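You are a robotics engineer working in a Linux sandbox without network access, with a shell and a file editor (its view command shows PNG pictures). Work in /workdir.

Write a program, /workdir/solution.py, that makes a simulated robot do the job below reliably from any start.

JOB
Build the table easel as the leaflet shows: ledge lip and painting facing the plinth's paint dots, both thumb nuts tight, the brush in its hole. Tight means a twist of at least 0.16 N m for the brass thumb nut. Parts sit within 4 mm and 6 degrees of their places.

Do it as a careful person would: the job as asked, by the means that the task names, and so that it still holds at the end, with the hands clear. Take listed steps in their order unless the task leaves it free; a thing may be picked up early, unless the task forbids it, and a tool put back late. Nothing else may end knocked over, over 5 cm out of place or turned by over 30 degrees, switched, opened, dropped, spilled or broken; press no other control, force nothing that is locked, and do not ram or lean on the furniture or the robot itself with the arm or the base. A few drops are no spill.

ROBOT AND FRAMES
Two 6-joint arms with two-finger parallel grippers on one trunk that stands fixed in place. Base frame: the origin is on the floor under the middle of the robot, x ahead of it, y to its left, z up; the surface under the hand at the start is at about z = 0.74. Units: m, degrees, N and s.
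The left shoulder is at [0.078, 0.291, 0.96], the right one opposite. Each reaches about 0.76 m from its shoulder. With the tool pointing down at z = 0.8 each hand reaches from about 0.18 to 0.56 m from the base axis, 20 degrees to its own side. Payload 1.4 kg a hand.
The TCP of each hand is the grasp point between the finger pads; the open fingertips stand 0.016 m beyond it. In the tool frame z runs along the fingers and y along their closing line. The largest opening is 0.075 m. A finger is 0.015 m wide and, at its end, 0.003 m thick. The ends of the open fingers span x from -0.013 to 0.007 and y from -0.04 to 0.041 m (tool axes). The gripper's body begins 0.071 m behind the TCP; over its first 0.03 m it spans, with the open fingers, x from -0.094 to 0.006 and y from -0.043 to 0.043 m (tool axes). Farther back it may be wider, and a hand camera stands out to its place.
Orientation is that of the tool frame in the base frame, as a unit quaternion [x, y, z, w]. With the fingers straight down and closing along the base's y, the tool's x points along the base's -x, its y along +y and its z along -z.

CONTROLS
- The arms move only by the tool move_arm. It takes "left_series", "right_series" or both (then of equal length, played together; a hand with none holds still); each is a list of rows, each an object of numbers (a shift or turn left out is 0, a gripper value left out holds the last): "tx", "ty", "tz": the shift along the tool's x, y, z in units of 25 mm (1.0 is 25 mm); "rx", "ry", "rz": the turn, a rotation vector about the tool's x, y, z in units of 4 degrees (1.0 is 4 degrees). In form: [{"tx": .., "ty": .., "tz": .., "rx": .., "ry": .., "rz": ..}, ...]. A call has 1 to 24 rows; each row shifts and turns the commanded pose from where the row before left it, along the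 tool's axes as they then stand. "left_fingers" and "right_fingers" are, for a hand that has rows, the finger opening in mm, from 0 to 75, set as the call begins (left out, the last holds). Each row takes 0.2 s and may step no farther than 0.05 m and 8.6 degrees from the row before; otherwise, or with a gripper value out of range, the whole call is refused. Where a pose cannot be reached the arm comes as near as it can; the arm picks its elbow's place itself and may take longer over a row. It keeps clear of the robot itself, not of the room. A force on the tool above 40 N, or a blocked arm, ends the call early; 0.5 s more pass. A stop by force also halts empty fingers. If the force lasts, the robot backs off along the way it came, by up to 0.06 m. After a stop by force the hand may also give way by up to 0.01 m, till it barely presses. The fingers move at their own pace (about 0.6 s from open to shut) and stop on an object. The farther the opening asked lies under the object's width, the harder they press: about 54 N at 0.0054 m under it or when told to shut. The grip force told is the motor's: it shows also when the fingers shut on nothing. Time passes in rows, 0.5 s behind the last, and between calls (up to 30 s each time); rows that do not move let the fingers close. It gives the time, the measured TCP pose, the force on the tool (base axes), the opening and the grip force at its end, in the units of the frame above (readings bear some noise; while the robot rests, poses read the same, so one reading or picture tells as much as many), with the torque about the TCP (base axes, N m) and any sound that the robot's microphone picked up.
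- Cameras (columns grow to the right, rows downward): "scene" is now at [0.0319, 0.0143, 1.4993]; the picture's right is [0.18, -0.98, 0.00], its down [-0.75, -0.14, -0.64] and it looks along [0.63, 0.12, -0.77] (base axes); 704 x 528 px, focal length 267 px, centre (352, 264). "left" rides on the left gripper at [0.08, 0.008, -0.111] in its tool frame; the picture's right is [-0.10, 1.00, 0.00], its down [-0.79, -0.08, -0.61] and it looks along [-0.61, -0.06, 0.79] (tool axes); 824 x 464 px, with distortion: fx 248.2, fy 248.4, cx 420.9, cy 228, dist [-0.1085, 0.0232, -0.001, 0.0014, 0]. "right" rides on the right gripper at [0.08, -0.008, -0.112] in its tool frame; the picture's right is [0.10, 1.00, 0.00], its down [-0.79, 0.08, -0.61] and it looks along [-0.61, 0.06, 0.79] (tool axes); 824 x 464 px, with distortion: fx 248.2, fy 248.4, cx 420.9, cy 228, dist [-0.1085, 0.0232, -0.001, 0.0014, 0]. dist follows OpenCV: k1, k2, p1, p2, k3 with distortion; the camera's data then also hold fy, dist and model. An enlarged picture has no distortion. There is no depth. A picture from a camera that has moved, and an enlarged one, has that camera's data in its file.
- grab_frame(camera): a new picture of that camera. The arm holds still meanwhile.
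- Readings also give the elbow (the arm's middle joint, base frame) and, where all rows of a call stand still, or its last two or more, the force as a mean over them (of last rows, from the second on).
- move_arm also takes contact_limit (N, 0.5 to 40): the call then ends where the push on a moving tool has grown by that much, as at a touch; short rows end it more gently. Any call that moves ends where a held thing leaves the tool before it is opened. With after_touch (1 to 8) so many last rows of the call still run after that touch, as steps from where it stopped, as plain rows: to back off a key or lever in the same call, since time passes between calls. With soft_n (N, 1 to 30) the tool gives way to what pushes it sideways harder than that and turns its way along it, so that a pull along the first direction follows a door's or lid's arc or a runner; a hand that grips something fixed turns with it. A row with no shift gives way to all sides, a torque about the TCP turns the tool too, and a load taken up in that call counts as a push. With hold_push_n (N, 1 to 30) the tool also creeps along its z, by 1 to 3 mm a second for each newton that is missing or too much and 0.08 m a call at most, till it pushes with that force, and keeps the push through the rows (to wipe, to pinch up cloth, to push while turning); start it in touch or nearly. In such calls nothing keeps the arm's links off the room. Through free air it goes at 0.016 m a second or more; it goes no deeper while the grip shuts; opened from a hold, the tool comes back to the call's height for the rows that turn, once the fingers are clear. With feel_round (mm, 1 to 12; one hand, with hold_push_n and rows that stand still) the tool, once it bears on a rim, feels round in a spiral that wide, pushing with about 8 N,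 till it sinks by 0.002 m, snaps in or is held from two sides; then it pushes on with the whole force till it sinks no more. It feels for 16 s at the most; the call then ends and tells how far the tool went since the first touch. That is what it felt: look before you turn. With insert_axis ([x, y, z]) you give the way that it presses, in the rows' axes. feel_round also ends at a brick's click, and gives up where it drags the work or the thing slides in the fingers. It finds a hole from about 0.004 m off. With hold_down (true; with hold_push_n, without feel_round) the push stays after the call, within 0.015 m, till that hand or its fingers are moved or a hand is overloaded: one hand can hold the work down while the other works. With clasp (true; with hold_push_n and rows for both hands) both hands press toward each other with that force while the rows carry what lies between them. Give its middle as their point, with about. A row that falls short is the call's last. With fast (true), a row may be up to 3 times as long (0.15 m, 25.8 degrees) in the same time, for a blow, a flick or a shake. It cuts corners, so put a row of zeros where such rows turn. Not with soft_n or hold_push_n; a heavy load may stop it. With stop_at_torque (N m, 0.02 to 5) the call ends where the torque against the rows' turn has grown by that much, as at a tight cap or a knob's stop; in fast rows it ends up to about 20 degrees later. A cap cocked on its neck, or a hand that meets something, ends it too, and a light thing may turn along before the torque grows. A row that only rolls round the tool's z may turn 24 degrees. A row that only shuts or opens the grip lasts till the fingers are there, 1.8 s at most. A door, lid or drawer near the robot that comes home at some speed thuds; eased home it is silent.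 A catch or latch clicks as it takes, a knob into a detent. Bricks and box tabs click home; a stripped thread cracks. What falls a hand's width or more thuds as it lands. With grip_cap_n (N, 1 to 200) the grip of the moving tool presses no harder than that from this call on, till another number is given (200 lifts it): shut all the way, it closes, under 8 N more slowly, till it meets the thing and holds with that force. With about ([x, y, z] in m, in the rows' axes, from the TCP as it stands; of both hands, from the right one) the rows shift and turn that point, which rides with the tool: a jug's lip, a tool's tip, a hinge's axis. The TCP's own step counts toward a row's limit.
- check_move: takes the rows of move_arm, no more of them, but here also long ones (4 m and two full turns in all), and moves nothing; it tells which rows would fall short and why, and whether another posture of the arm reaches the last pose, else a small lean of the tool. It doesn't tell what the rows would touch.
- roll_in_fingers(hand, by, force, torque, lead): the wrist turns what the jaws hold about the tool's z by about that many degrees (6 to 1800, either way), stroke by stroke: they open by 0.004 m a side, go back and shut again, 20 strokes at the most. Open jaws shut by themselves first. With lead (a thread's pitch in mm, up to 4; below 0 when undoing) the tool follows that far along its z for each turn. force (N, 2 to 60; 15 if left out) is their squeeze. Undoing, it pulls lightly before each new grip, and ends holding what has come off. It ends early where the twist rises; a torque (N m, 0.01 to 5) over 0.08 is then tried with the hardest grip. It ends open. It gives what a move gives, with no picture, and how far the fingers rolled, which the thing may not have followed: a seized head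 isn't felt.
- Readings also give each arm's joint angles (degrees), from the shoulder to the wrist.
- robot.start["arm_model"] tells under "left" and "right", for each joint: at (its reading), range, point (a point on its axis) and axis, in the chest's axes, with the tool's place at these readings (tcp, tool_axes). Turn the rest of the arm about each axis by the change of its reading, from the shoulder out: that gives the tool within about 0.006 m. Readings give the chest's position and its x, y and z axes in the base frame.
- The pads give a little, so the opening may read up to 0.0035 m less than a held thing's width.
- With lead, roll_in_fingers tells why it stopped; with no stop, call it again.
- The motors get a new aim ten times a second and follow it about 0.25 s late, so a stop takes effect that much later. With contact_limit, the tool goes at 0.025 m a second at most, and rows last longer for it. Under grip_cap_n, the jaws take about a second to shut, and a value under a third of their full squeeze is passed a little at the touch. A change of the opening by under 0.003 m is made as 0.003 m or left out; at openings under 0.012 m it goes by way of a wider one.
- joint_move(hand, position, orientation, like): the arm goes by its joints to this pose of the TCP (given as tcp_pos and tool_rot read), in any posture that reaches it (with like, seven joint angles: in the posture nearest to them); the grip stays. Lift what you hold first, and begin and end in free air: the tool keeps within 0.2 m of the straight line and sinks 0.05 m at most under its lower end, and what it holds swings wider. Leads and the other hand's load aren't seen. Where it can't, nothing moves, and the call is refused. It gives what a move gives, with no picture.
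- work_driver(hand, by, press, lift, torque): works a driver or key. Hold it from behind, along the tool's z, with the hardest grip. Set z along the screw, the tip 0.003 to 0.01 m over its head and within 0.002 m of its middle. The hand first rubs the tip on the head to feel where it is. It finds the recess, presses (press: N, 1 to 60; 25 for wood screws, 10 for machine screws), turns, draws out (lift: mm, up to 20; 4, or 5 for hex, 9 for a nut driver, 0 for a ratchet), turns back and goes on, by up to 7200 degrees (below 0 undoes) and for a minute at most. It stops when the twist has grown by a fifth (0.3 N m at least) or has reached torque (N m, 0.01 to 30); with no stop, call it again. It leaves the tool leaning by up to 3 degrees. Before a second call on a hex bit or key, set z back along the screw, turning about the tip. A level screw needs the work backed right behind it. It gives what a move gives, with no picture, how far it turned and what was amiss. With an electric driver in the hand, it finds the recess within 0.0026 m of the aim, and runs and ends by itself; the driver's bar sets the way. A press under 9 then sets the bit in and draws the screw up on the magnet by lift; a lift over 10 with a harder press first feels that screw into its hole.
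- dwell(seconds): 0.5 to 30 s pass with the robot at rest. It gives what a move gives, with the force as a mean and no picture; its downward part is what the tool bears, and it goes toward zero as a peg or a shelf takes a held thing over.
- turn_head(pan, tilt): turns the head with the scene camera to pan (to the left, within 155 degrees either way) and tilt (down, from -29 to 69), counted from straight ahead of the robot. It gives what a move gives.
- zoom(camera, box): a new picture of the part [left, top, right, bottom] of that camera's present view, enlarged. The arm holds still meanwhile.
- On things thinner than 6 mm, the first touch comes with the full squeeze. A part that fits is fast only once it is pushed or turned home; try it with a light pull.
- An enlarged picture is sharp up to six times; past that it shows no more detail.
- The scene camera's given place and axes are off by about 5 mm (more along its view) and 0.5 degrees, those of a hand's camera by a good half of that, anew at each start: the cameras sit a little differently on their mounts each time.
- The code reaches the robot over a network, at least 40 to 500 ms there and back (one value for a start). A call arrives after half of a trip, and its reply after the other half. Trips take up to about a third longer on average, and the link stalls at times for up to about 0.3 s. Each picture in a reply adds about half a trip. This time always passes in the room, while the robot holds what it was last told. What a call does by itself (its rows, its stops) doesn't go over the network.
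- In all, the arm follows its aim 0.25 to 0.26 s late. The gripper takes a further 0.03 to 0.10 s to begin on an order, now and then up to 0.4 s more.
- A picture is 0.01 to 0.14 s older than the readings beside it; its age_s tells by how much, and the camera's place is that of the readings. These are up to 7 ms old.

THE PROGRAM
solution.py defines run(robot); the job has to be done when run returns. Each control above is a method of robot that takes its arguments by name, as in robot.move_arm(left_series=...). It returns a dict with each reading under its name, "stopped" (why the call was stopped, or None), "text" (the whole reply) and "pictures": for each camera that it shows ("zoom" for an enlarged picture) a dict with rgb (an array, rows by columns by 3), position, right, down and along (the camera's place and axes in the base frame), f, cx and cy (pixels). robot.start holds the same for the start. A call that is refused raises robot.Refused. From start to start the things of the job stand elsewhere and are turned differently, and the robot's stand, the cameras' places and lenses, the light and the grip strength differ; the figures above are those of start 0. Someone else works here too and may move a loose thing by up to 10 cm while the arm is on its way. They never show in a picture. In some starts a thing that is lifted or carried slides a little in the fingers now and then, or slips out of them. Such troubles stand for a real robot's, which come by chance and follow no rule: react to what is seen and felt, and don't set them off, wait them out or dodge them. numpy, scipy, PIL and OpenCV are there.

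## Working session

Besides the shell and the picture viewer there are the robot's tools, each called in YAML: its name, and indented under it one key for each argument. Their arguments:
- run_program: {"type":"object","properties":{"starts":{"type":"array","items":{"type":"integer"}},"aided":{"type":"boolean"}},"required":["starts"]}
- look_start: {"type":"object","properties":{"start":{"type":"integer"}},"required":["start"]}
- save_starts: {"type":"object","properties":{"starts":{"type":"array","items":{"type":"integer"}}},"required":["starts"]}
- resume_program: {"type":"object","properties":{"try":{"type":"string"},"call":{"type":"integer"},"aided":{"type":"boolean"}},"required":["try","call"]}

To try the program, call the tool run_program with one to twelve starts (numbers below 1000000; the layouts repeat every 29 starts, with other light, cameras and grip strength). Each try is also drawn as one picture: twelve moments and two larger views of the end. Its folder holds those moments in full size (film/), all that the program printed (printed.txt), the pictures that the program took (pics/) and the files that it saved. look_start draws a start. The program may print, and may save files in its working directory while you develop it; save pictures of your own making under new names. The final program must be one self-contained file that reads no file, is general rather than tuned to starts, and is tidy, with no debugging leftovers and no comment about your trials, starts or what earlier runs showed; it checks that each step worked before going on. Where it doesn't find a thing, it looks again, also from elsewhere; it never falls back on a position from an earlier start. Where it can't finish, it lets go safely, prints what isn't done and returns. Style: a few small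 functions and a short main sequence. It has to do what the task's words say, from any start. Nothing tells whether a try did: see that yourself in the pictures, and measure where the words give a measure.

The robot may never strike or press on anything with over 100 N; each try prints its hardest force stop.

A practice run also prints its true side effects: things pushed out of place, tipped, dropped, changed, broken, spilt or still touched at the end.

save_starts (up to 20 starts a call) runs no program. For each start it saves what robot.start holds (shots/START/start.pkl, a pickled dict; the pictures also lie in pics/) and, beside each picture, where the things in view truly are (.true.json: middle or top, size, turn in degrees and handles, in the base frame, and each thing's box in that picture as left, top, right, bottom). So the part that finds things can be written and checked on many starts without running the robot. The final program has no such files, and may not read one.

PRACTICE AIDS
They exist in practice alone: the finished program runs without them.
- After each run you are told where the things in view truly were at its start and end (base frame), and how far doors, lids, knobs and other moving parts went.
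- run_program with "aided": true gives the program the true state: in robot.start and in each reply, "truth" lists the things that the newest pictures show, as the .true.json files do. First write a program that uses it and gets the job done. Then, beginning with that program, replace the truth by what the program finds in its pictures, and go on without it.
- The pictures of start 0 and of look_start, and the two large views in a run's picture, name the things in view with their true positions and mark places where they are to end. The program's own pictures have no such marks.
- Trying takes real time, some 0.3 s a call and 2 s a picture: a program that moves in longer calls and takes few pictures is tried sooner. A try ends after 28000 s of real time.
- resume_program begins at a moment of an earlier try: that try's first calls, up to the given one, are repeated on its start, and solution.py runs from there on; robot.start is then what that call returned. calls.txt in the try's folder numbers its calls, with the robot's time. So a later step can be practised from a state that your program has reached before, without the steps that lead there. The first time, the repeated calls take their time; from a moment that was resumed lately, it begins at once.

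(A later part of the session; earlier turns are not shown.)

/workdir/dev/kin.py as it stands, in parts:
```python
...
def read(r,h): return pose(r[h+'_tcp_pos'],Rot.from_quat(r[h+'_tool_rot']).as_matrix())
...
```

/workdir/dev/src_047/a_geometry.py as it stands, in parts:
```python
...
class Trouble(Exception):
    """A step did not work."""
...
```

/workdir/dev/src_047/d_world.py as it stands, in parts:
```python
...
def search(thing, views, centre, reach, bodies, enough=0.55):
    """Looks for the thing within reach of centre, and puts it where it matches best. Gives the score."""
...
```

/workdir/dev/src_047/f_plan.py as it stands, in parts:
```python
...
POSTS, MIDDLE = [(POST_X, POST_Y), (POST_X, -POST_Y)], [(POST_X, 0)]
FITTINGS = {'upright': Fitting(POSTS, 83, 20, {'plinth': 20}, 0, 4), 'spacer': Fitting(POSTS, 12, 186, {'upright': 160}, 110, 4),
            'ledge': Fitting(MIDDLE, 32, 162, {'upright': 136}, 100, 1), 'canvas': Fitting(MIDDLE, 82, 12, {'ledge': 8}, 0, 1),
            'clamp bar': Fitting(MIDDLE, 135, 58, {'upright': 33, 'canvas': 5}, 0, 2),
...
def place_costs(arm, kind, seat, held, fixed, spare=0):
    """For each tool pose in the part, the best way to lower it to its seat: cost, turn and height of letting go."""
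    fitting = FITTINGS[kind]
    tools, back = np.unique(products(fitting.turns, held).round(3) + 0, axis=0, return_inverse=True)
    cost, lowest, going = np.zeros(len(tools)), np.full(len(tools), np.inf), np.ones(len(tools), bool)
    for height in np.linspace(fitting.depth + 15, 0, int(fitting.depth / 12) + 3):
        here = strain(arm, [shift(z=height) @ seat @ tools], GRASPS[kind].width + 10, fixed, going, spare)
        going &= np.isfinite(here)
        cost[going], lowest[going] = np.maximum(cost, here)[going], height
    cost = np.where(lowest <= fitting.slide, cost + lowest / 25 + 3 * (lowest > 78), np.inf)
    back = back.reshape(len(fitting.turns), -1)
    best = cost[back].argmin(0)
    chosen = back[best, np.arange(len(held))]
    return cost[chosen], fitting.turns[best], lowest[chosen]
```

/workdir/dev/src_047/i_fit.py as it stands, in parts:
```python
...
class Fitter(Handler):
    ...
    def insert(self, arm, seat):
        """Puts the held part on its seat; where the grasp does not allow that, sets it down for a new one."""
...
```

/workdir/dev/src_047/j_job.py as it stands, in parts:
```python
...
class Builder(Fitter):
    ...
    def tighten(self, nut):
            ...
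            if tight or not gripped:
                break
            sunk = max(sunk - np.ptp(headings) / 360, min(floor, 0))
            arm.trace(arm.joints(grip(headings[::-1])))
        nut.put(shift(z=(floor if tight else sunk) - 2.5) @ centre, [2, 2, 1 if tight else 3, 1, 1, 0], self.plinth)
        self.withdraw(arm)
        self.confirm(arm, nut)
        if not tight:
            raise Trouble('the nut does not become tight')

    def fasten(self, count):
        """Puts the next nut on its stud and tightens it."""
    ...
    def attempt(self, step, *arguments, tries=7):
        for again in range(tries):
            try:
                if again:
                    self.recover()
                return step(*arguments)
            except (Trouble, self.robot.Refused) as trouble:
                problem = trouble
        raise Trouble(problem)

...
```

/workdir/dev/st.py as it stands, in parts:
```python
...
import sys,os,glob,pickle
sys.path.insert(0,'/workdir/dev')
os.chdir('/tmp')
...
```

```bash
cd /workdir; cat src/z_debug.py; cat dev/e4.py
```

```text
# ======== DEBUG ========
import pickle, time, os, sys, traceback
np.set_printoptions(precision=1, suppress=True, linewidth=200, formatter={'float_kind': lambda v: '%.1f' % v})
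LOG = open('log.txt', 'w', buffering=1); ST = dict(calls=0, t=0, pics=0, truth=None, n=0)
def log(*a): print('[%d %.0fs]' % (ST['calls'], ST['t']), *a, file=LOG)
class Spy:
    def __init__(s, r): s.r = r; s.start = r.start; s.Refused = r.Refused
    def __getattr__(s, n):
        def f(**k):
            out = getattr(s.r, n)(**k); ST['calls'] += 1; ST['t'] = out.get('time_s', ST['t'])
            if ST['t'] > ST.get('limit', 2400): raise TimeoutError
            if out.get('pictures'): ST['pic'] = list(out['pictures'].values())[0]; ST['truth'] = out.get('truth')
            odd = {a: b for a, b in out.items() if not a.startswith(('left_', 'right_', 'chest', 'head', 'left joints', 'right joints')) and a not in ('stops so far', 'text', 'time_s', 'pictures', 'truth', 'stopped') and n == 'move_arm'}
            if odd or out.get('stopped'): log('   REPLY', n, str(out.get('stopped'))[:90], {a: b for a, b in odd.items() if not a.startswith('stopped')}, [(h, out[h + '_joint angles'], out[h + '_ft_force']) for h in ('left', 'right') if h + '_series' in k and 'torque grew' not in str(out.get('stopped'))])
            return out
        return f
_vi = View.__init__
def _v(self, picture, camera):
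    _vi(self, picture, camera); self.im = picture['rgb'].copy(); ST['pics'] += 1; self.no = ST['pics']; self.pic = picture
View.__init__ = _v
_sg = sighting
def sighting(view, thing, T, cov, bodies):
    out = _sg(view, thing, T, cov, bodies); ST.setdefault('sg', []).append((out, view, T, bodies))
    if sys._getframe(2).f_code.co_name == 'score': log('    side %.2f' % out[0])
    return out
def _draw(view, thing, T, bodies, col):
    e = thing.shape.edges[showing(thing.shape.edges, T)]; e = e[sight_test(view, view.camera, thing.shape, bodies)(T, e[:, 0])]
    for x, y in view.pixels(apply(T, e[:, 0])): cv2.circle(view.im, (int(x * 16), int(y * 16)), 12, col, -1, cv2.LINE_AA, 4)
    cv2.imwrite('v%03d.jpg' % view.no, view.im[..., ::-1])
def _data(view, thing, out, bodies):
    here = inv(view.camera.pose())
    with open('fits.pkl', 'ab') as f: pickle.dump((view.no, thing.kind, view.camera.kind, out, {k: v for k, v in view.pic.items() if k != 'rgb'}, view.camera.parent.q if view.camera.parent else None, thing.parent is not None and thing.parent is view.camera.parent, view.camera.pose(), thing.pose()), f)
_ob = Bench.observe
def _o(self, thing, view, *a, **k):
    ST['sg'] = []; before = thing.pose(); ok = _ob(self, thing, view, *a, **k)
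    out, _, T, bodies = max(ST['sg'], key=lambda s: s[0][0]); d = untwist(inv(T) @ out[1])
    d = np.r_[before[:3, :3] @ d[:3], before[:3, :3] @ d[3:]]
    log('  obs', thing.kind, view.camera.kind, 'v%d' % view.no, 'OK' if ok else 'FAIL', '%.2f' % out[0], d, '->', thing.pose()[:3, 3])
    if not ok: _draw(view, thing, T, bodies, (0, 255, 255))
    _draw(view, thing, out[1], bodies, (255, 0, 255) if ok else (255, 0, 0)); _data(view, thing, out, bodies); return ok
Bench.observe = _o
_se = search
def search(thing, views, centre, reach, bodies, *a, **k):
    ST['sg'] = []; sc = _se(thing, views, centre, reach, bodies, *a, **k)
    log('  search', thing.kind, views[0].camera.kind, 'v%d' % views[0].no, '%.2f' % sc, untwist(thing.pose()) if thing.known else None)
    if thing.known:
        for v in views: _draw(v, thing, inv(v.camera.pose()) @ thing.pose(), bodies, (255, 0, 255))
    return sc
_st = Arm.settle
def _s(self, T, *a, **k):
    c = ST['calls']; r = _st(self, T, *a, **k); log('  settle', ST['calls'] - c, (self.pose() - T)[:3, 3], untwist(inv(T) @ self.pose())[3:], 'droop', self.droop); return r
Arm.settle = _s
_tr = Arm.trace
def _t(self, path, force=(0, 0, 0), *a, **k):
    q0 = self.q
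    try: return _tr(self, path, force, *a, **k)
    finally:
        with open('moves.pkl', 'ab') as f: pickle.dump(dict(call=ST['calls'], t=ST['t'], arm=self.name, q0=q0, path=np.float32(path[-4:]), aim=joint_angles(self.side, self.aim), q=self.q, droop=self.droop, force=np.abs(force).max(), held=self.held and self.held.kind, by=[f.name for f in traceback.extract_stack()[-4:-1]], ft=self.reply[self.name + '_ft_force'], stop=self.reply.get('stopped'), x=belief.x[self.slots]), f)
Arm.trace = _t
_pr = Builder.press
def _p(self, arm, seat, *a, **k):
    r = _pr(self, arm, seat, *a, **k); t = arm.held
    log('  press', np.array(a[:3]), k, '->', self.off(t, seat), untwist(inv(self.goal(seat)) @ t.pose())[3:], arm.reply[arm.name + '_ft_force']); return r
Builder.press = _p
_ru = Builder.rub
def _r(self, arm, seat, *a, **k):
    _ru(self, arm, seat, *a, **k); t = arm.held
    log('  rub', np.array(a), '->', self.off(t, seat), untwist(inv(self.goal(seat)) @ t.pose())[3:], arm.reply[arm.name + '_ft_force'])
Builder.rub = _r
_in = Builder.inspect
def _i(self, t, seat):
    r = _in(self, t, seat); log('  inspect', t.kind, (r > 0).sum(), self.off(t, seat), untwist(inv(self.goal(seat)) @ t.pose())[3:]); return r
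Builder.inspect = _i
def _wrap(cls, name, before=None, after=None):
    f = getattr(cls, name)
    def g(self, *a, **k):
        if before: before(self, *a, **k)
        r = f(self, *a, **k)
        if after: after(self, r, *a, **k)
        return r
    setattr(cls, name, g)
_wrap(Builder, 'choose', after=lambda s, r, t, seat=None, T=None, c=(): T is None and log('  choose', t.kind, t.pose()[:3, 3], None if seat is None else seat[1, 3], '%.1f' % r[0], r[1].name, 'tilt %d skew %d' % (180 - lean(GRASPS[t.kind].held[r[2]]), GRASPS[t.kind].skew[r[2]])))
_wrap(Builder, 'pick', after=lambda s, r, t, *a, **k: log('PICKED', t.kind, r.name, 'w %.1f' % r.width(), untwist(inv(t.own()))[:3]))
_wrap(Builder, 'set_down', lambda s, a, *b, **k: ST.update(sd=a.held), lambda s, r, *a, **k: log('SETDOWN', ST['sd'].kind, untwist(ST['sd'].pose())))
_wrap(Builder, 'confirm', after=lambda s, r, a, t: log('SEATED', t.kind, t.own()[:3, 3], untwist(inv(t.seat) @ t.own())))
_wrap(Builder, 'watch', after=lambda s, r, a, *b, **k: log('  watch', a.name, r, a.camera.pose()[:3, 3]))
_wrap(Builder, 'plan_meeting', after=lambda s, r, a, b: log('MEETING', a.name, r[0][:3, 3], (r[0] @ inv(a.held.own()))[:3, 2] * 10, (r[0] @ r[1])[:3, 2] * 10, r[1][:3, 3], inv(a.held.own())[:3, 3]))
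_wrap(Builder, 'hand_over', after=lambda s, r, a: log('HANDED', r.held.kind, r.name, 'w %.1f' % r.width(), untwist(inv(r.held.own()))[:3], 180 - lean(inv(r.held.own()))))
_wrap(Builder, 'check_side', lambda s, a: ST.update(sg=[]), lambda s, r, a: log('SIDE', a.held.kind, 'tilt %d' % (180 - lean(inv(a.held.own())))))
_wrap(Builder, 'plan_strokes', after=lambda s, r, c: log('STROKES', r[0].name, r[1], r[2][[0, -1]]))
_wrap(Builder, 'stroke', lambda s, a, g, h, rd: ST.update(n=len(rd), e=(a.pose() - g(h[0])[0])[:3, 3]), lambda s, r, a, g, h, rd: log('  stroke', r, ST['e'], (a.pose() - g(h[0])[0])[:3, 3], ' '.join('%.2f' % v for v in rd[ST['n']:])))
_wrap(Builder, 'calibrate', after=lambda s, r, a: log('CAL', a.name, belief.x[a.slots][:18], s.plinth.pose()[:3, 3]))
_wrap(Builder, 'draw_plinth', after=lambda s, r: log('PLINTH', untwist(s.plinth.pose())))
_at = Builder.attempt
def _a(self, step, *a, **k):
    ST['step'] = ST.get('step', -1) + 1
    if ST['step'] < ST.get('skip', 0): return
    if ST['step'] > ST.get('last', 99): return
    if ST['step']: save(self, 's%d' % ST['step'])
    log('STEP', ST['step'], step.__name__, [x for x in a if not isinstance(x, Arm)], 'cpu %d' % time.process_time())
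    return _at(self, step, *a, **k)
Builder.attempt = _a
def _ti(self, *a):
    Exception.__init__(self, *a); log('TROUBLE', *a, [f.name for f in traceback.extract_stack()[-7:-1] if f.name not in ('g', '_a')]); ST.setdefault('troubles', []).append(str(a[0])[:50])
Trouble.__init__ = _ti
def main(robot, state=None, last=99):
    global Builder
    robot = Spy(robot); ST['last'] = last
    if state:
        b = restore(Builder, robot, state); ST['skip'] = int(state.split('/s')[-1].split('.')[0]); Builder = lambda robot: b
    try: _run(robot)
    except TimeoutError: print('TIMEOUT at step', ST['step'])
    except Exception: log(traceback.format_exc()); print('EXC')
    log('END cpu %d' % time.process_time()); print(len(ST.get('troubles', [])), 'troubles')
_run = run
def save(bench, name):
    th = lambda t: None if t is None else t.name if isinstance(t, Arm) else bench.things.index(t)
    S = dict(x=belief.x, P=belief.P, things=[(t.kind, t.slots, t.base, th(t.parent), {k: v for k, v in vars(t).items() if k not in ('kind', 'slots', 'base', 'parent', 'shape')}) for t in bench.things], head=(bench.head.slots, bench.head.base), lenses={k: vars(v) for k, v in bench.lenses.items()},
             arms=[{**{k: v for k, v in vars(a).items() if k not in ('robot', 'camera', 'held')}, 'cam': (a.camera.slots, a.camera.base), 'held': th(a.held)} for a in bench.arms], calls=ST['calls'],
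             extra={k: v for k, v in vars(bench).items() if isinstance(v, (np.ndarray, float, int))}, fast=[th(t) for t in bench.fast])
    pickle.dump(S, open(name + '.state', 'wb')); log('SAVED', name) if name[0] != 's' else 0
def restore(cls, robot, path):
    S = pickle.load(open(path, 'rb')); b = cls.__new__(cls); b.robot = robot; belief.x, belief.P = S['x'], S['P']; ST['calls'] = S['calls']; vars(b).update(S['extra'])
    def mk(kind, slots, base, parent=None):
        t = Thing.__new__(Thing); t.kind, t.shape, t.slots, t.base, t.parent = kind, SHAPES.get(kind), slots, base, parent; t.seat = None; t.fallen = False; t.mirages = []; t.tried = {'left': 0, 'right': 0}; return t
    b.things = [mk(*t[:3]) for t in S['things']]; b.head = mk('scene', *S['head']); b.arms = []; b.lenses = {}
    for k, v in S['lenses'].items(): b.lenses[k] = Lens.__new__(Lens); vars(b.lenses[k]).update(v)
    for d in S['arms']:
        a = Arm.__new__(Arm); vars(a).update(d); a.robot = robot; a.camera = mk(a.name, *d['cam'], a); a.held = None if d['held'] is None else b.things[d['held']]; b.arms.append(a)
    for t, d in zip(b.things, S['things']): t.parent = None if d[3] is None else b.arms[d[3] == 'right'] if isinstance(d[3], str) else b.things[d[3]]; vars(t).update(d[4])
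    b.plinth, b.parts = b.things[0], b.things[2:2 + len(PARTS)]
    b.room = next(t for t in b.things if t.kind == 'room'); belief.table_front = b.room.pose()[0, 3] - 235; b.fast = [b.things[i] for i in S['fast']]
    return b
_tv = Arm.travel
def _drop(self, corners, step):
    dice = ST.setdefault('dice', np.random.default_rng(int(abs(self.robot.start['left_tcp_pos'][1]) * 1e4) + int(self.robot.start['pictures']['scene']['rgb'].sum()) % 1000))
    done = ST.setdefault('drops', [])
    if 'truth' in self.robot.start and self.held and self.held.kind not in done and dice.random() < DROPS.get(self.held.kind, 0):
        done.append(self.held.kind); path = np.vstack([self.q, corners]); fine = np.vstack([np.linspace(a, b, int(abs(a - b).max()) + 2) for a, b in zip(path, path[1:])])
        n = max(2, int(len(fine) * dice.random())); self.follow(fine[1:n:max(1, n // 12)], step)
        log('DROP', self.held.kind, untwist(self.held.pose())); o = self.opening; self.fingers(min(75, self.width() + 8)); self.robot.dwell(seconds=1)
        if self.held.kind == 'never': self.fingers(0)
        raise Trouble('dropped on purpose')
    return _tv(self, corners, step)
Arm.travel = _drop
DROPS = {'upright': 0.2, 'spacer': 0.25, 'ledge': 0.4, 'clamp bar': 0.45, 'rail': 0.45, 'nut': 0.7, 'brush': 0.6}
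def run(robot): main(robot)
```

```bash
cd /workdir; cp -r src dev/src_048; cp solution.py dev/solution_048.py; for f in runs/0{3[3-9],4[0-7]}_*/log.txt; do if ! grep -q "DROP" $f; then grep -H "slipped\|left the tool\|thud" $f | grep -v "canvas" | cut -c6-200 | head -3; fi; done | head -70
```

```text
033_start30/log.txt:[755 1262s]    REPLY move_arm stopped in row 7 (right hand): the held thing left the tool; the commanded pose is now the {} [('right', [13.3, 57.4, 0.0, 47.8, 38.8, 112.3, 19.
033_start30/log.txt:[755 1262s] TROUBLE the right arm stopped in row 7 (right hand): the held thing left the tool; the commanded pose is now the measured one ['go', 'follow', '_t', 'trace', 'send
033_start7/log.txt:[293 484s]    REPLY move_arm None {'heard': 'thud'} [('left', [20.7, 13.6, 0.0, 107.2, 56.2, 84.2, 111.0], [-1.2, 1.2, -0.1])]
038_start65/log.txt:[318 539s]    REPLY move_arm None {'heard': 'thud'} [('left', [23.3, 13.0, 0.0, 106.8, 57.7, 88.2, 113.1], [0.7, -0.2, -1.6])]
038_start68/log.txt:[479 838s]    REPLY move_arm None {'heard': 'thud'} [('right', [38.1, 35.1, 0.0, 61.6, 81.1, 106.5, 68.1], [-0.1, 0.7, -0.2])]
039_start100/log.txt:[803 1549s]    REPLY move_arm None {'right hand out of reach, approached as far as the arm can': 'row 1 (row 1: the arm would meet the other arm; short by 0.008 m and 0.0 deg
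039_start74/log.txt:[285 498s]    REPLY move_arm None {'heard': 'thud'} [('left', [44.9, 29.9, 0.0, 84.7, 53.6, 82.4, -46.6], [-0.4, -0.6, -0.1])]
039_start88/log.txt:[327 599s]    REPLY move_arm stopped in row 6 (left hand): the held thing left the tool; the commanded pose is now the  {} [('left', [-7.8, 64.2, 0.0, 37.3, 77.3, 52.0, -87.0]
039_start88/log.txt:[327 599s] TROUBLE the left arm stopped in row 6 (left hand): the held thing left the tool; the commanded pose is now the measured one ['line', 'follow', '_t', 'trace', 'send'
039_start89/log.txt:[430 668s]    REPLY move_arm stopped in row 8 (right hand): the held thing left the tool; the commanded pose is now the {} [('right', [12.2, 46.8, 0.0, 78.3, 39.5, 93.5, 14.2]
039_start89/log.txt:[430 668s] TROUBLE the right arm stopped in row 8 (right hand): the held thing left the tool; the commanded pose is now the measured one ['line', 'follow', '_t', 'trace', 'sen
039_start94/log.txt:[302 512s]    REPLY move_arm stopped in row 5 (left hand): the held thing left the tool; the commanded pose is now the  {} [('left', [4.4, 61.3, 0.0, 53.9, 41.9, 146.1, 66.9],
039_start94/log.txt:[302 512s] TROUBLE the left arm stopped in row 5 (left hand): the held thing left the tool; the commanded pose is now the measured one ['line', 'follow', '_t', 'trace', 'send'
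040_start21/log.txt:[362 719s]    REPLY move_arm stopped in row 6 (left hand): the held thing left the tool; the commanded pose is now the  {} [('left', [-2.4, 51.8, 0.0, 57.3, 59.1, 61.3, -82.3]
040_start21/log.txt:[362 719s] TROUBLE the left arm stopped in row 6 (left hand): the held thing left the tool; the commanded pose is now the measured one ['line', 'follow', '_t', 'trace', 'send'
040_start22/log.txt:[272 538s]    REPLY move_arm None {'heard': 'thud'} [('left', [21.5, 18.8, 0.0, 100.3, 59.4, 88.5, 113.5], [0.2, 0.1, -0.5])]
040_start25/log.txt:[334 608s]    REPLY move_arm stopped in row 6 (left hand): the held thing left the tool; the commanded pose is now the  {} [('left', [-9.0, 61.4, 0.0, 41.0, 73.2, 100.4, -105.
040_start25/log.txt:[334 608s] TROUBLE the left arm stopped in row 6 (left hand): the held thing left the tool; the commanded pose is now the measured one ['line', 'follow', '_t', 'trace', 'send'
040_start26/log.txt:[91 172s]    REPLY move_arm stopped in row 19 (left hand): the held thing left the tool; the commanded pose is now the {} [('left', [-45.9, 29.1, 0.0, 112.5, 36.9, 91.8, 95.4]
040_start26/log.txt:[91 172s] TROUBLE the left arm stopped in row 19 (left hand): the held thing left the tool; the commanded pose is now the measured one ['travel', 'follow', '_t', 'trace', 'sen
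040_start28/log.txt:[310 666s]    REPLY move_arm stopped in row 6 (left hand): the held thing left the tool; the commanded pose is now the  {} [('left', [-6.2, 56.5, 0.0, 48.9, 68.5, 57.7, -85.8]
040_start28/log.txt:[310 666s] TROUBLE the left arm stopped in row 6 (left hand): the held thing left the tool; the commanded pose is now the measured one ['line', 'follow', '_t', 'trace', 'send'
040_start28/log.txt:[352 746s]    REPLY move_arm stopped in row 6 (left hand): the held thing left the tool; the commanded pose is now the  {} [('left', [1.9, 29.2, 0.0, 107.3, 41.1, 107.3, 89.1]
042_start124/log.txt:[299 537s]    REPLY move_arm stopped in row 5 (left hand): the held thing left the tool; the commanded pose is now the  {} [('left', [0.5, 55.1, 0.0, 48.9, 66.9, 59.7, -82.5]
042_start124/log.txt:[299 537s] TROUBLE the left arm stopped in row 5 (left hand): the held thing left the tool; the commanded pose is now the measured one ['line', 'follow', '_t', 'trace', 'send
042_start47/log.txt:[375 608s]    REPLY move_arm stopped in row 7 (left hand): the held thing left the tool; the commanded pose is now the  {} [('left', [-11.3, 19.5, 0.0, 124.1, 36.5, 114.0, 70.
042_start47/log.txt:[375 608s] TROUBLE the left arm stopped in row 7 (left hand): the held thing left the tool; the commanded pose is now the measured one ['line', 'follow', '_t', 'trace', 'send'
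042_start49/log.txt:[248 409s]    REPLY move_arm stopped in row 7 (left hand): the held thing left the tool; the commanded pose is now the  {} [('left', [-39.5, 13.3, 0.0, 133.0, 38.0, 89.7, 51.4
042_start49/log.txt:[248 409s] TROUBLE the left arm stopped in row 7 (left hand): the held thing left the tool; the commanded pose is now the measured one ['line', 'follow', '_t', 'trace', 'send'
043_start159/log.txt:[107 208s]    REPLY move_arm stopped in row 4 (left hand): the held thing left the tool; the commanded pose is now the  {} [('left', [37.0, 30.9, 0.0, 98.6, 45.5, 88.4, 59.2]
043_start159/log.txt:[107 208s] TROUBLE the left arm stopped in row 4 (left hand): the held thing left the tool; the commanded pose is now the measured one ['_drop', 'follow', '_t', 'trace', 'sen
045_start146/log.txt:[207 414s]    REPLY move_arm stopped in row 9 (right hand): the held thing left the tool; the commanded pose is now the {} [('right', [45.0, 29.5, 0.0, 92.7, 38.8, 65.8, 3.6]
045_start146/log.txt:[207 414s] TROUBLE the right arm stopped: stopped in row 9 (right hand): the held thing left the tool; the commanded pose is now the measured one ['travel', 'follow', '_t', '
045_start148/log.txt:[187 375s]    REPLY move_arm None {'heard': 'thud'} [('right', [-3.5, -6.1, 0.0, 112.4, 23.9, 23.7, 104.4], [0.2, -0.6, 1.1])]
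045_start156/log.txt:[90 172s]    REPLY move_arm stopped in row 6 (right hand): the held thing left the tool; the commanded pose is now the {} [('right', [24.3, 65.5, 0.0, 48.1, 65.4, 91.3, -105.
045_start156/log.txt:[90 172s] TROUBLE the right arm stopped: stopped in row 6 (right hand): the held thing left the tool; the commanded pose is now the measured one ['line', 'follow', '_t', 'tra
045_start156/log.txt:[173 323s]    REPLY move_arm stopped in row 7 (left hand): the held thing left the tool; the commanded pose is now the  {} [('left', [-34.9, 23.2, 0.0, 97.3, 39.3, 79.4, 18.9
045_start159/log.txt:[183 381s]    REPLY move_arm stopped in row 9 (left hand): the held thing left the tool; the commanded pose is now the  {} [('left', [7.8, 24.5, 0.0, 91.8, 37.9, 63.5, -40.8]
045_start159/log.txt:[183 381s] TROUBLE the left arm stopped: stopped in row 9 (left hand): the held thing left the tool; the commanded pose is now the measured one ['travel', 'follow', '_t', 'tr
046_start174/log.txt:[319 667s]    REPLY move_arm stopped in row 6 (left hand): the held thing left the tool; the commanded pose is now the  {} [('left', [-12.3, 11.4, 0.0, 112.7, 45.4, 102.1, -1
046_start174/log.txt:[319 667s] TROUBLE the left arm stopped: stopped in row 6 (left hand): the held thing left the tool; the commanded pose is now the measured one ['travel', 'follow', '_t', 'tr
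046_start174/log.txt:[656 1423s]    REPLY move_arm None {'heard': 'thud'} [('left', [57.5, 26.1, 0.0, 127.2, 24.7, 88.9, -51.3], [-0.3, -2.3, -1.2])]
046_start190/log.txt:[457 776s]    REPLY move_arm stopped in row 15 (left hand): the held thing left the tool; the commanded pose is now the {'heard': 'thud'} [('left', [35.8, 53.0, 0.0, 55.7, 58
046_start190/log.txt:[457 776s] TROUBLE the left arm stopped: stopped in row 15 (left hand): the held thing left the tool; the commanded pose is now the measured one ['travel', 'follow', '_t', 't
047_start195/log.txt:[353 624s]    REPLY move_arm stopped in row 6 (left hand): the held thing left the tool; the commanded pose is now the  {} [('left', [-2.5, 52.1, 0.0, 56.0, 59.7, 61.2, -81.7
047_start195/log.txt:[353 624s] TROUBLE the left arm stopped: stopped in row 6 (left hand): the held thing left the tool; the commanded pose is now the measured one ['line', 'follow', '_t', 'trac
047_start199/log.txt:[345 612s]    REPLY move_arm None {'heard': 'thud'} [('left', [24.5, 12.9, 0.0, 107.9, 57.5, 90.0, 113.4], [-0.5, 0.4, -1.1])]
047_start202/log.txt:[297 482s]    REPLY move_arm stopped in row 6 (left hand): the held thing left the tool; the commanded pose is now the  {} [('left', [-6.4, 56.6, 0.0, 47.7, 68.7, 57.4, -85.8
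047_start202/log.txt:[297 482s] TROUBLE the left arm stopped: stopped in row 6 (left hand): the held thing left the tool; the commanded pose is now the measured one ['line', 'follow', '_t', 'trac
```

```bash
cd /workdir; for d in runs/04[3-5]_*; do echo "$d: $(grep -h 'DROP' $d/log.txt | awk '{print $4}' | tr '\n' ' ') => $(head -c 150 $d/printed.txt | head -1)"; done
```

```text
runs/043_start145: spacer nut rail  => TIMEOUT at step 13
runs/043_start146: spacer upright ledge nut brush  => The easel is built.
runs/043_start148: spacer clamp nut  => Stopped: the nut was not found. Not done: second nut, brush, moving the hands away
runs/043_start149: upright spacer rail nut  => The easel is built.
runs/043_start150: clamp  => Stopped: the clamp bar does not go in. Not done: clamp bar, top rail, first nut, second nut, brush, moving the hands away
runs/043_start154: upright nut brush  => The easel is built.
runs/043_start155: upright clamp nut  => Stopped: the nut was not found. Not done: second nut, brush, moving the hands away
runs/043_start156:  => Stopped: there is no room to set the upright down. Not done: second upright, first spacer, second spacer, ledge, canvas, clamp bar, top rail, first nu
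runs/043_start157: spacer ledge rail nut  => Stopped: the nut was not found. Not done: second nut, brush, moving the hands away
runs/043_start159:  => Stopped: the nut was not found. Not done: second nut, brush, moving the hands away
runs/043_start160: upright rail nut  => Stopped: the nut was not found. Not done: second nut, brush, moving the hands away
runs/043_start161: upright nut  => Stopped: the nut was not found. Not done: first nut, second nut, brush, moving the hands away
runs/044_start145:  => EXC
runs/044_start146:  => EXC
runs/044_start148:  => EXC
runs/044_start149:  => EXC
runs/044_start150:  => EXC
runs/044_start154:  => EXC
runs/044_start156:  => EXC
runs/044_start159:  => EXC
runs/045_start145:  => failed pass_upright there is no room to set the upright down
runs/045_start146:  => failed pass_upright there is no room to set the upright down
runs/045_start148:  => failed turn_over the clamp bar cannot change hands
runs/045_start149:  => 0 troubles
runs/045_start150:  => failed pass_upright there is no room to set the upright down
runs/045_start154:  => 0 troubles
runs/045_start156:  => EXC
runs/045_start159:  => EXC
```

```bash
cd /workdir; grep -n -B14 -A6 "thud" runs/047_start199/log.txt | cut -c1-190; grep -h "choose ledge" runs/047_start199/log.txt | cut -c1-150
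```

```text
340-[337 602s]   press [126] {} -> [0.5 -1.2 127.6] [-0.1 -0.3 -0.1] [0.2, 0.5, 0.2]
341-[340 602s]   obs upright left v140 FAIL 0.00 [-0.0 0.0 -0.0 -0.0 0.0 -0.0] -> [368.7 8.7 849.2]
342-[340 602s]   obs upright right v141 OK 0.79 [1.3 -0.8 0.2 0.1 0.1 -0.1] -> [369.3 8.3 849.2]
343-[340 602s]   obs upright scene v142 OK 0.82 [0.4 0.5 -0.0 -0.1 0.2 0.0] -> [369.7 8.7 849.2]
344-[340 602s]   obs upright left v140 FAIL 0.00 [0.0 0.0 0.0 0.0 -0.0 0.0] -> [368.2 178.9 849.2]
345-[340 602s]   obs upright right v141 OK 0.84 [1.6 -0.7 -0.5 0.2 0.0 -0.1] -> [368.8 178.5 849.1]
346-[340 602s]   obs upright scene v142 OK 0.90 [-0.1 0.6 -0.0 -0.2 0.0 -0.1] -> [368.9 179.1 849.1]
347-[340 602s]   obs ledge left v140 OK 0.76 [-0.2 0.1 0.1 -0.2 -0.0 -0.0] -> [368.6 92.7 925.7]
348-[340 602s]   obs ledge right v141 OK 0.64 [1.5 -0.6 -0.3 0.1 0.1 0.1] -> [368.9 92.5 925.8]
349-[340 602s]   obs ledge scene v142 OK 0.64 [0.1 0.5 -0.1 0.1 -0.1 -0.1] -> [369.0 92.7 925.8]
350-[340 602s]   inspect ledge 3 [0.1 -1.1 127.8] [-0.2 -0.4 -0.2]
351-[341 606s]   press [112.8 0.0 0.0] {} -> [-0.7 -0.5 114.2] [-0.2 -0.2 -0.1] [-0.3, 0.2, 0.9]
352-[342 608s]   press [99.2 0.0 0.0] {} -> [-0.5 -0.7 100.9] [-0.1 -0.2 -0.1] [0.4, -0.3, 0.2]
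353-[343 610s]   press [92.4 0.0 0.0] {} -> [0.7 -0.5 93.6] [-0.3 -0.2 -0.1] [1.5, 0.2, 0.5]
354:[345 612s]    REPLY move_arm None {'heard': 'thud'} [('left', [24.5, 12.9, 0.0, 107.9, 57.5, 90.0, 113.4], [-0.5, 0.4, -1.1])]
355-[349 615s]   obs ledge left v143 OK 0.81 [-0.5 -1.1 1.2 -0.4 -0.1 0.0] -> [368.5 93.2 798.3]
356-[349 615s]   obs ledge right v144 OK 0.75 [2.4 -1.2 -2.0 -0.0 0.5 -0.2] -> [369.3 92.6 797.5]
357-[349 615s]   obs ledge scene v145 OK 0.74 [-0.5 0.8 -1.1 -0.1 -0.2 0.1] -> [368.8 93.1 796.6]
358-[349 615s]   inspect ledge 3 [0.2 -0.2 -1.4] [-0.0 0.4 0.1]
359-[349 615s] SEATED ledge [25.2 -0.2 30.6] [0.2 -0.2 -1.4 -0.0 0.4 0.1]
360-[349 615s] STEP 10 fit ['canvas'] cpu 78
[302 545s]   choose ledge [362.4 468.3 762.3] 0.0 9.1 left tilt 0 skew 0
```

```bash
cd /workdir; for d in runs/04[67]_*; do python3 - $d <<'E'
import sys,re
L=open(sys.argv[1]+'/log.txt').read().split('\n');out=[];last=None
for l in L:
    m=re.search(r'press \[([-\d.]+) .*-> \[([-\d. ]+)\]',l)
    if m: last=float(m.group(2).split()[2])
    m=re.search(r'SEATED (spacer|ledge)',l)
    if m: out.append('%s %.0f'%(m.group(1),last))
print(sys.argv[1][5:],out)
E
done
```

```text
046_start174 ['spacer 68', 'spacer 67', 'ledge 33']
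046_start175 ['spacer 24', 'spacer 34', 'ledge 38']
046_start177 []
046_start178 ['spacer 33', 'spacer 69', 'ledge 12']
046_start179 ['spacer 34', 'spacer 73', 'ledge 47']
046_start183 ['spacer 72', 'spacer 24', 'ledge 13']
046_start184 ['spacer 68']
046_start186 ['spacer 24', 'spacer 73', 'ledge 34']
046_start189 ['spacer 21', 'spacer 47', 'ledge 38']
046_start190 ['spacer 9', 'spacer 73', 'ledge 85']
046_start191 ['spacer 34', 'spacer 67', 'ledge 67']
046_start193 ['spacer 20', 'spacer 21', 'ledge 37']
047_start194 ['spacer 24', 'spacer 70', 'ledge 14']
047_start195 ['spacer 24', 'spacer 24', 'ledge 48']
047_start196 ['spacer 20', 'spacer 69', 'ledge 93']
047_start197 ['spacer 45', 'spacer 4', 'ledge 21']
047_start198 ['spacer 33', 'spacer 33', 'ledge 93']
047_start199 ['spacer 35', 'spacer 22', 'ledge 94']
047_start201 ['spacer 33', 'spacer 22', 'ledge 25']
047_start202 ['spacer 25', 'spacer 67', 'ledge 49']
047_start203 ['spacer 23', 'spacer 68', 'ledge 22']
047_start206 ['spacer 35', 'spacer 56', 'ledge 60']
047_start210 ['spacer 33', 'spacer 57', 'ledge 93']
047_start213 ['spacer 33', 'spacer 70', 'ledge 34']
```

```bash
cd /workdir; python3 - <<'E'
import sys
sys.path.insert(0,'/workdir/dev'); from ed import *
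sub('f_plan.py',"{'upright': 160}, 110, 4)","{'upright': 160}, 78, 4)")
sub('f_plan.py',"{'upright': 136}, 100, 1)","{'upright': 136}, 78, 1)")
sub('f_plan.py',"cost + lowest / 25 + 3 * (lowest > 78), np.inf)","cost + lowest / 25, np.inf)")
E
cd dev; export OMP_NUM_THREADS=1 OPENBLAS_NUM_THREADS=1; (timeout 560 python3 mock.py 7 18 22 8 9 17 19 > /tmp/ma.txt 2>&1 &  timeout 560 python3 mock.py 24 25 2 12 16 27 20 > /tmp/mb.txt 2>&1; wait); cat /tmp/ma.txt /tmp/mb.txt | grep -v "is built" | cut -c1-330
```

```text
7 [525.  95.]  sp:L0.0 down(389,289) up:R0.8 up:R0.8 sp:L2.3 sp:R5.2 le:Linf down(492,101) le:L3.5 ca:Linf down(489,91) ca:L0.4 cl:L0.2 ra:L0.1 nu:R1.5 [l 13 142] nu:Linf br:R3.2 down(360,-225) nu:R1.7 [l 13 165] br:R4.3 | 839s cpu 58
18 [375.  95.]  up:R0.8 up:R4.8 sp:L4.8 sp:L4.2 le:Linf down(312,601) le:L3.4 ca:L0.2 cl:L0.2 ra:L0.2 nu:R0.5 [l 13 127] nu:L0.8 [l 13 165] br:R0.3 | 732s cpu 58
22 [375.  95.]  up:R0.8 up:R2.7 sp:L2.7 sp:R6.0 le:Linf down(527,60) le:L3.4 ca:L0.3 cl:L0.5 ra:L0.2 nu:R0.5 [l 13 127] nu:L0.5 [l 13 165] br:R0.3 | 728s cpu 55
8 [475.  -5.]  up:R0.8 up:R0.8 sp:R1.9 sp:R9.2 le:L2.3 ca:L4.4 cl:L0.2 ra:L0.2 nu:R0.9 [r 13 165] nu:R1.7 [l 13 165] br:R0.3 | 728s cpu 46
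9 [375. 145.]  up:R1.8 up:R3.2 sp:R5.2 sp:L7.5 le:L4.0 ca:L0.3 cl:L0.1 ra:L0.1 nu:R0.6 [l 13 165] nu:R3.4 [l 13 165] br:R0.3 | 703s cpu 53
17 [375.  -5.]  up:R0.8 up:R1.1 sp:R2.3 sp:R5.2 le:Linf down(542,475) le:L4.8 ca:L0.2 cl:L0.3 ra:L0.2 nu:R0.4 [r 13 165] nu:R0.7 [l 13 165] br:R0.3 | 728s cpu 56
19 [375.  45.]  up:R0.8 up:R1.9 sp:R3.1 sp:L3.4 le:Linf down(523,43) le:L3.4 ca:L0.2 cl:L0.2 ra:L0.2 nu:R1.3 [r 13 150] nu:R1.6 [l 13 165] br:R0.3 | 724s cpu 47
24 [375.  95.]  up:R0.9 up:R2.7 sp:L3.1 sp:R4.2 le:Linf down(513,130) le:L3.4 ca:L0.2 cl:L0.2 ra:L0.2 nu:R0.5 [l 13 127] nu:R1.7 [l 13 165] br:R0.3 | 731s cpu 51
25 [475.  95.]  sp:R0.0 down(498,-102) nu:R0.2 down(326,-198) up:R0.8 up:R0.8 sp:L4.1 sp:R6.1 le:Linf down(523,151) le:L3.4 ca:L4.1 cl:L0.2 ra:L0.1 nu:R0.4 [l 13 142] nu:R1.7 [l 13 165] br:R0.3 | 797s cpu 62
2 [425.  95.]  up:R0.8 up:R4.2 sp:L3.9 sp:R5.2 le:L5.1 ca:L0.5 cl:L0.2 ra:L0.1 nu:R0.5 [l 13 142] nu:Linf fetch(-70,0) <the nut was out of reach> ?nut nu:R1.7 [l 13 165] br:R0.3 | 735s cpu 46
12 [425.  95.]  up:R0.9 up:R2.6 sp:R5.8 sp:L6.0 le:L2.6 ca:L0.3 cl:L0.2 ra:L0.1 nu:L0.4 [l 13 165] nu:R0.5 [l 13 142] br:R0.3 | 705s cpu 43
16 [475.  45.]  up:R0.8 up:R0.8 sp:R3.3 sp:L3.9 le:L4.1 ca:L1.5 cl:L0.2 ra:L0.2 nu:L0.3 [l 13 165] nu:R1.3 [r 13 165] br:R0.3 | 709s cpu 46
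27 [375.  45.]  up:R0.8 up:R1.3 sp:L2.1 sp:R2.9 le:Linf down(523,97) le:L3.4 ca:L0.2 cl:L0.2 ra:L0.2 nu:R0.5 [r 13 150] nu:L0.5 [l 13 165] br:R0.3 | 721s cpu 57
20 [375. 145.]  up:R1.4 up:R3.2 sp:L2.5 sp:R4.2 le:L3.6 ca:L0.3 cl:L0.1 ra:L0.1 nu:R0.5 [l 13 165] nu:L1.3 [l 13 165] br:R0.3 | 698s cpu 50
```

```bash
cd /workdir; python3 - <<'E'
import sys
sys.path.insert(0,'/workdir/dev'); from ed import *
sub('j_job.py',"""                problem = trouble
""","""                print(f'Setback: {trouble}.')
                problem = trouble
""")
sub('j_job.py',"""            raise Trouble('the nut does not become tight')
""","""            raise Trouble('the nut does not become tight')
        print(f'A nut is tightened to {min(readings[-2:]) - np.median(readings):.2f} N m.')
""")
E
dev/build.sh e4.py
```

```text
2079 ../solution.py
```

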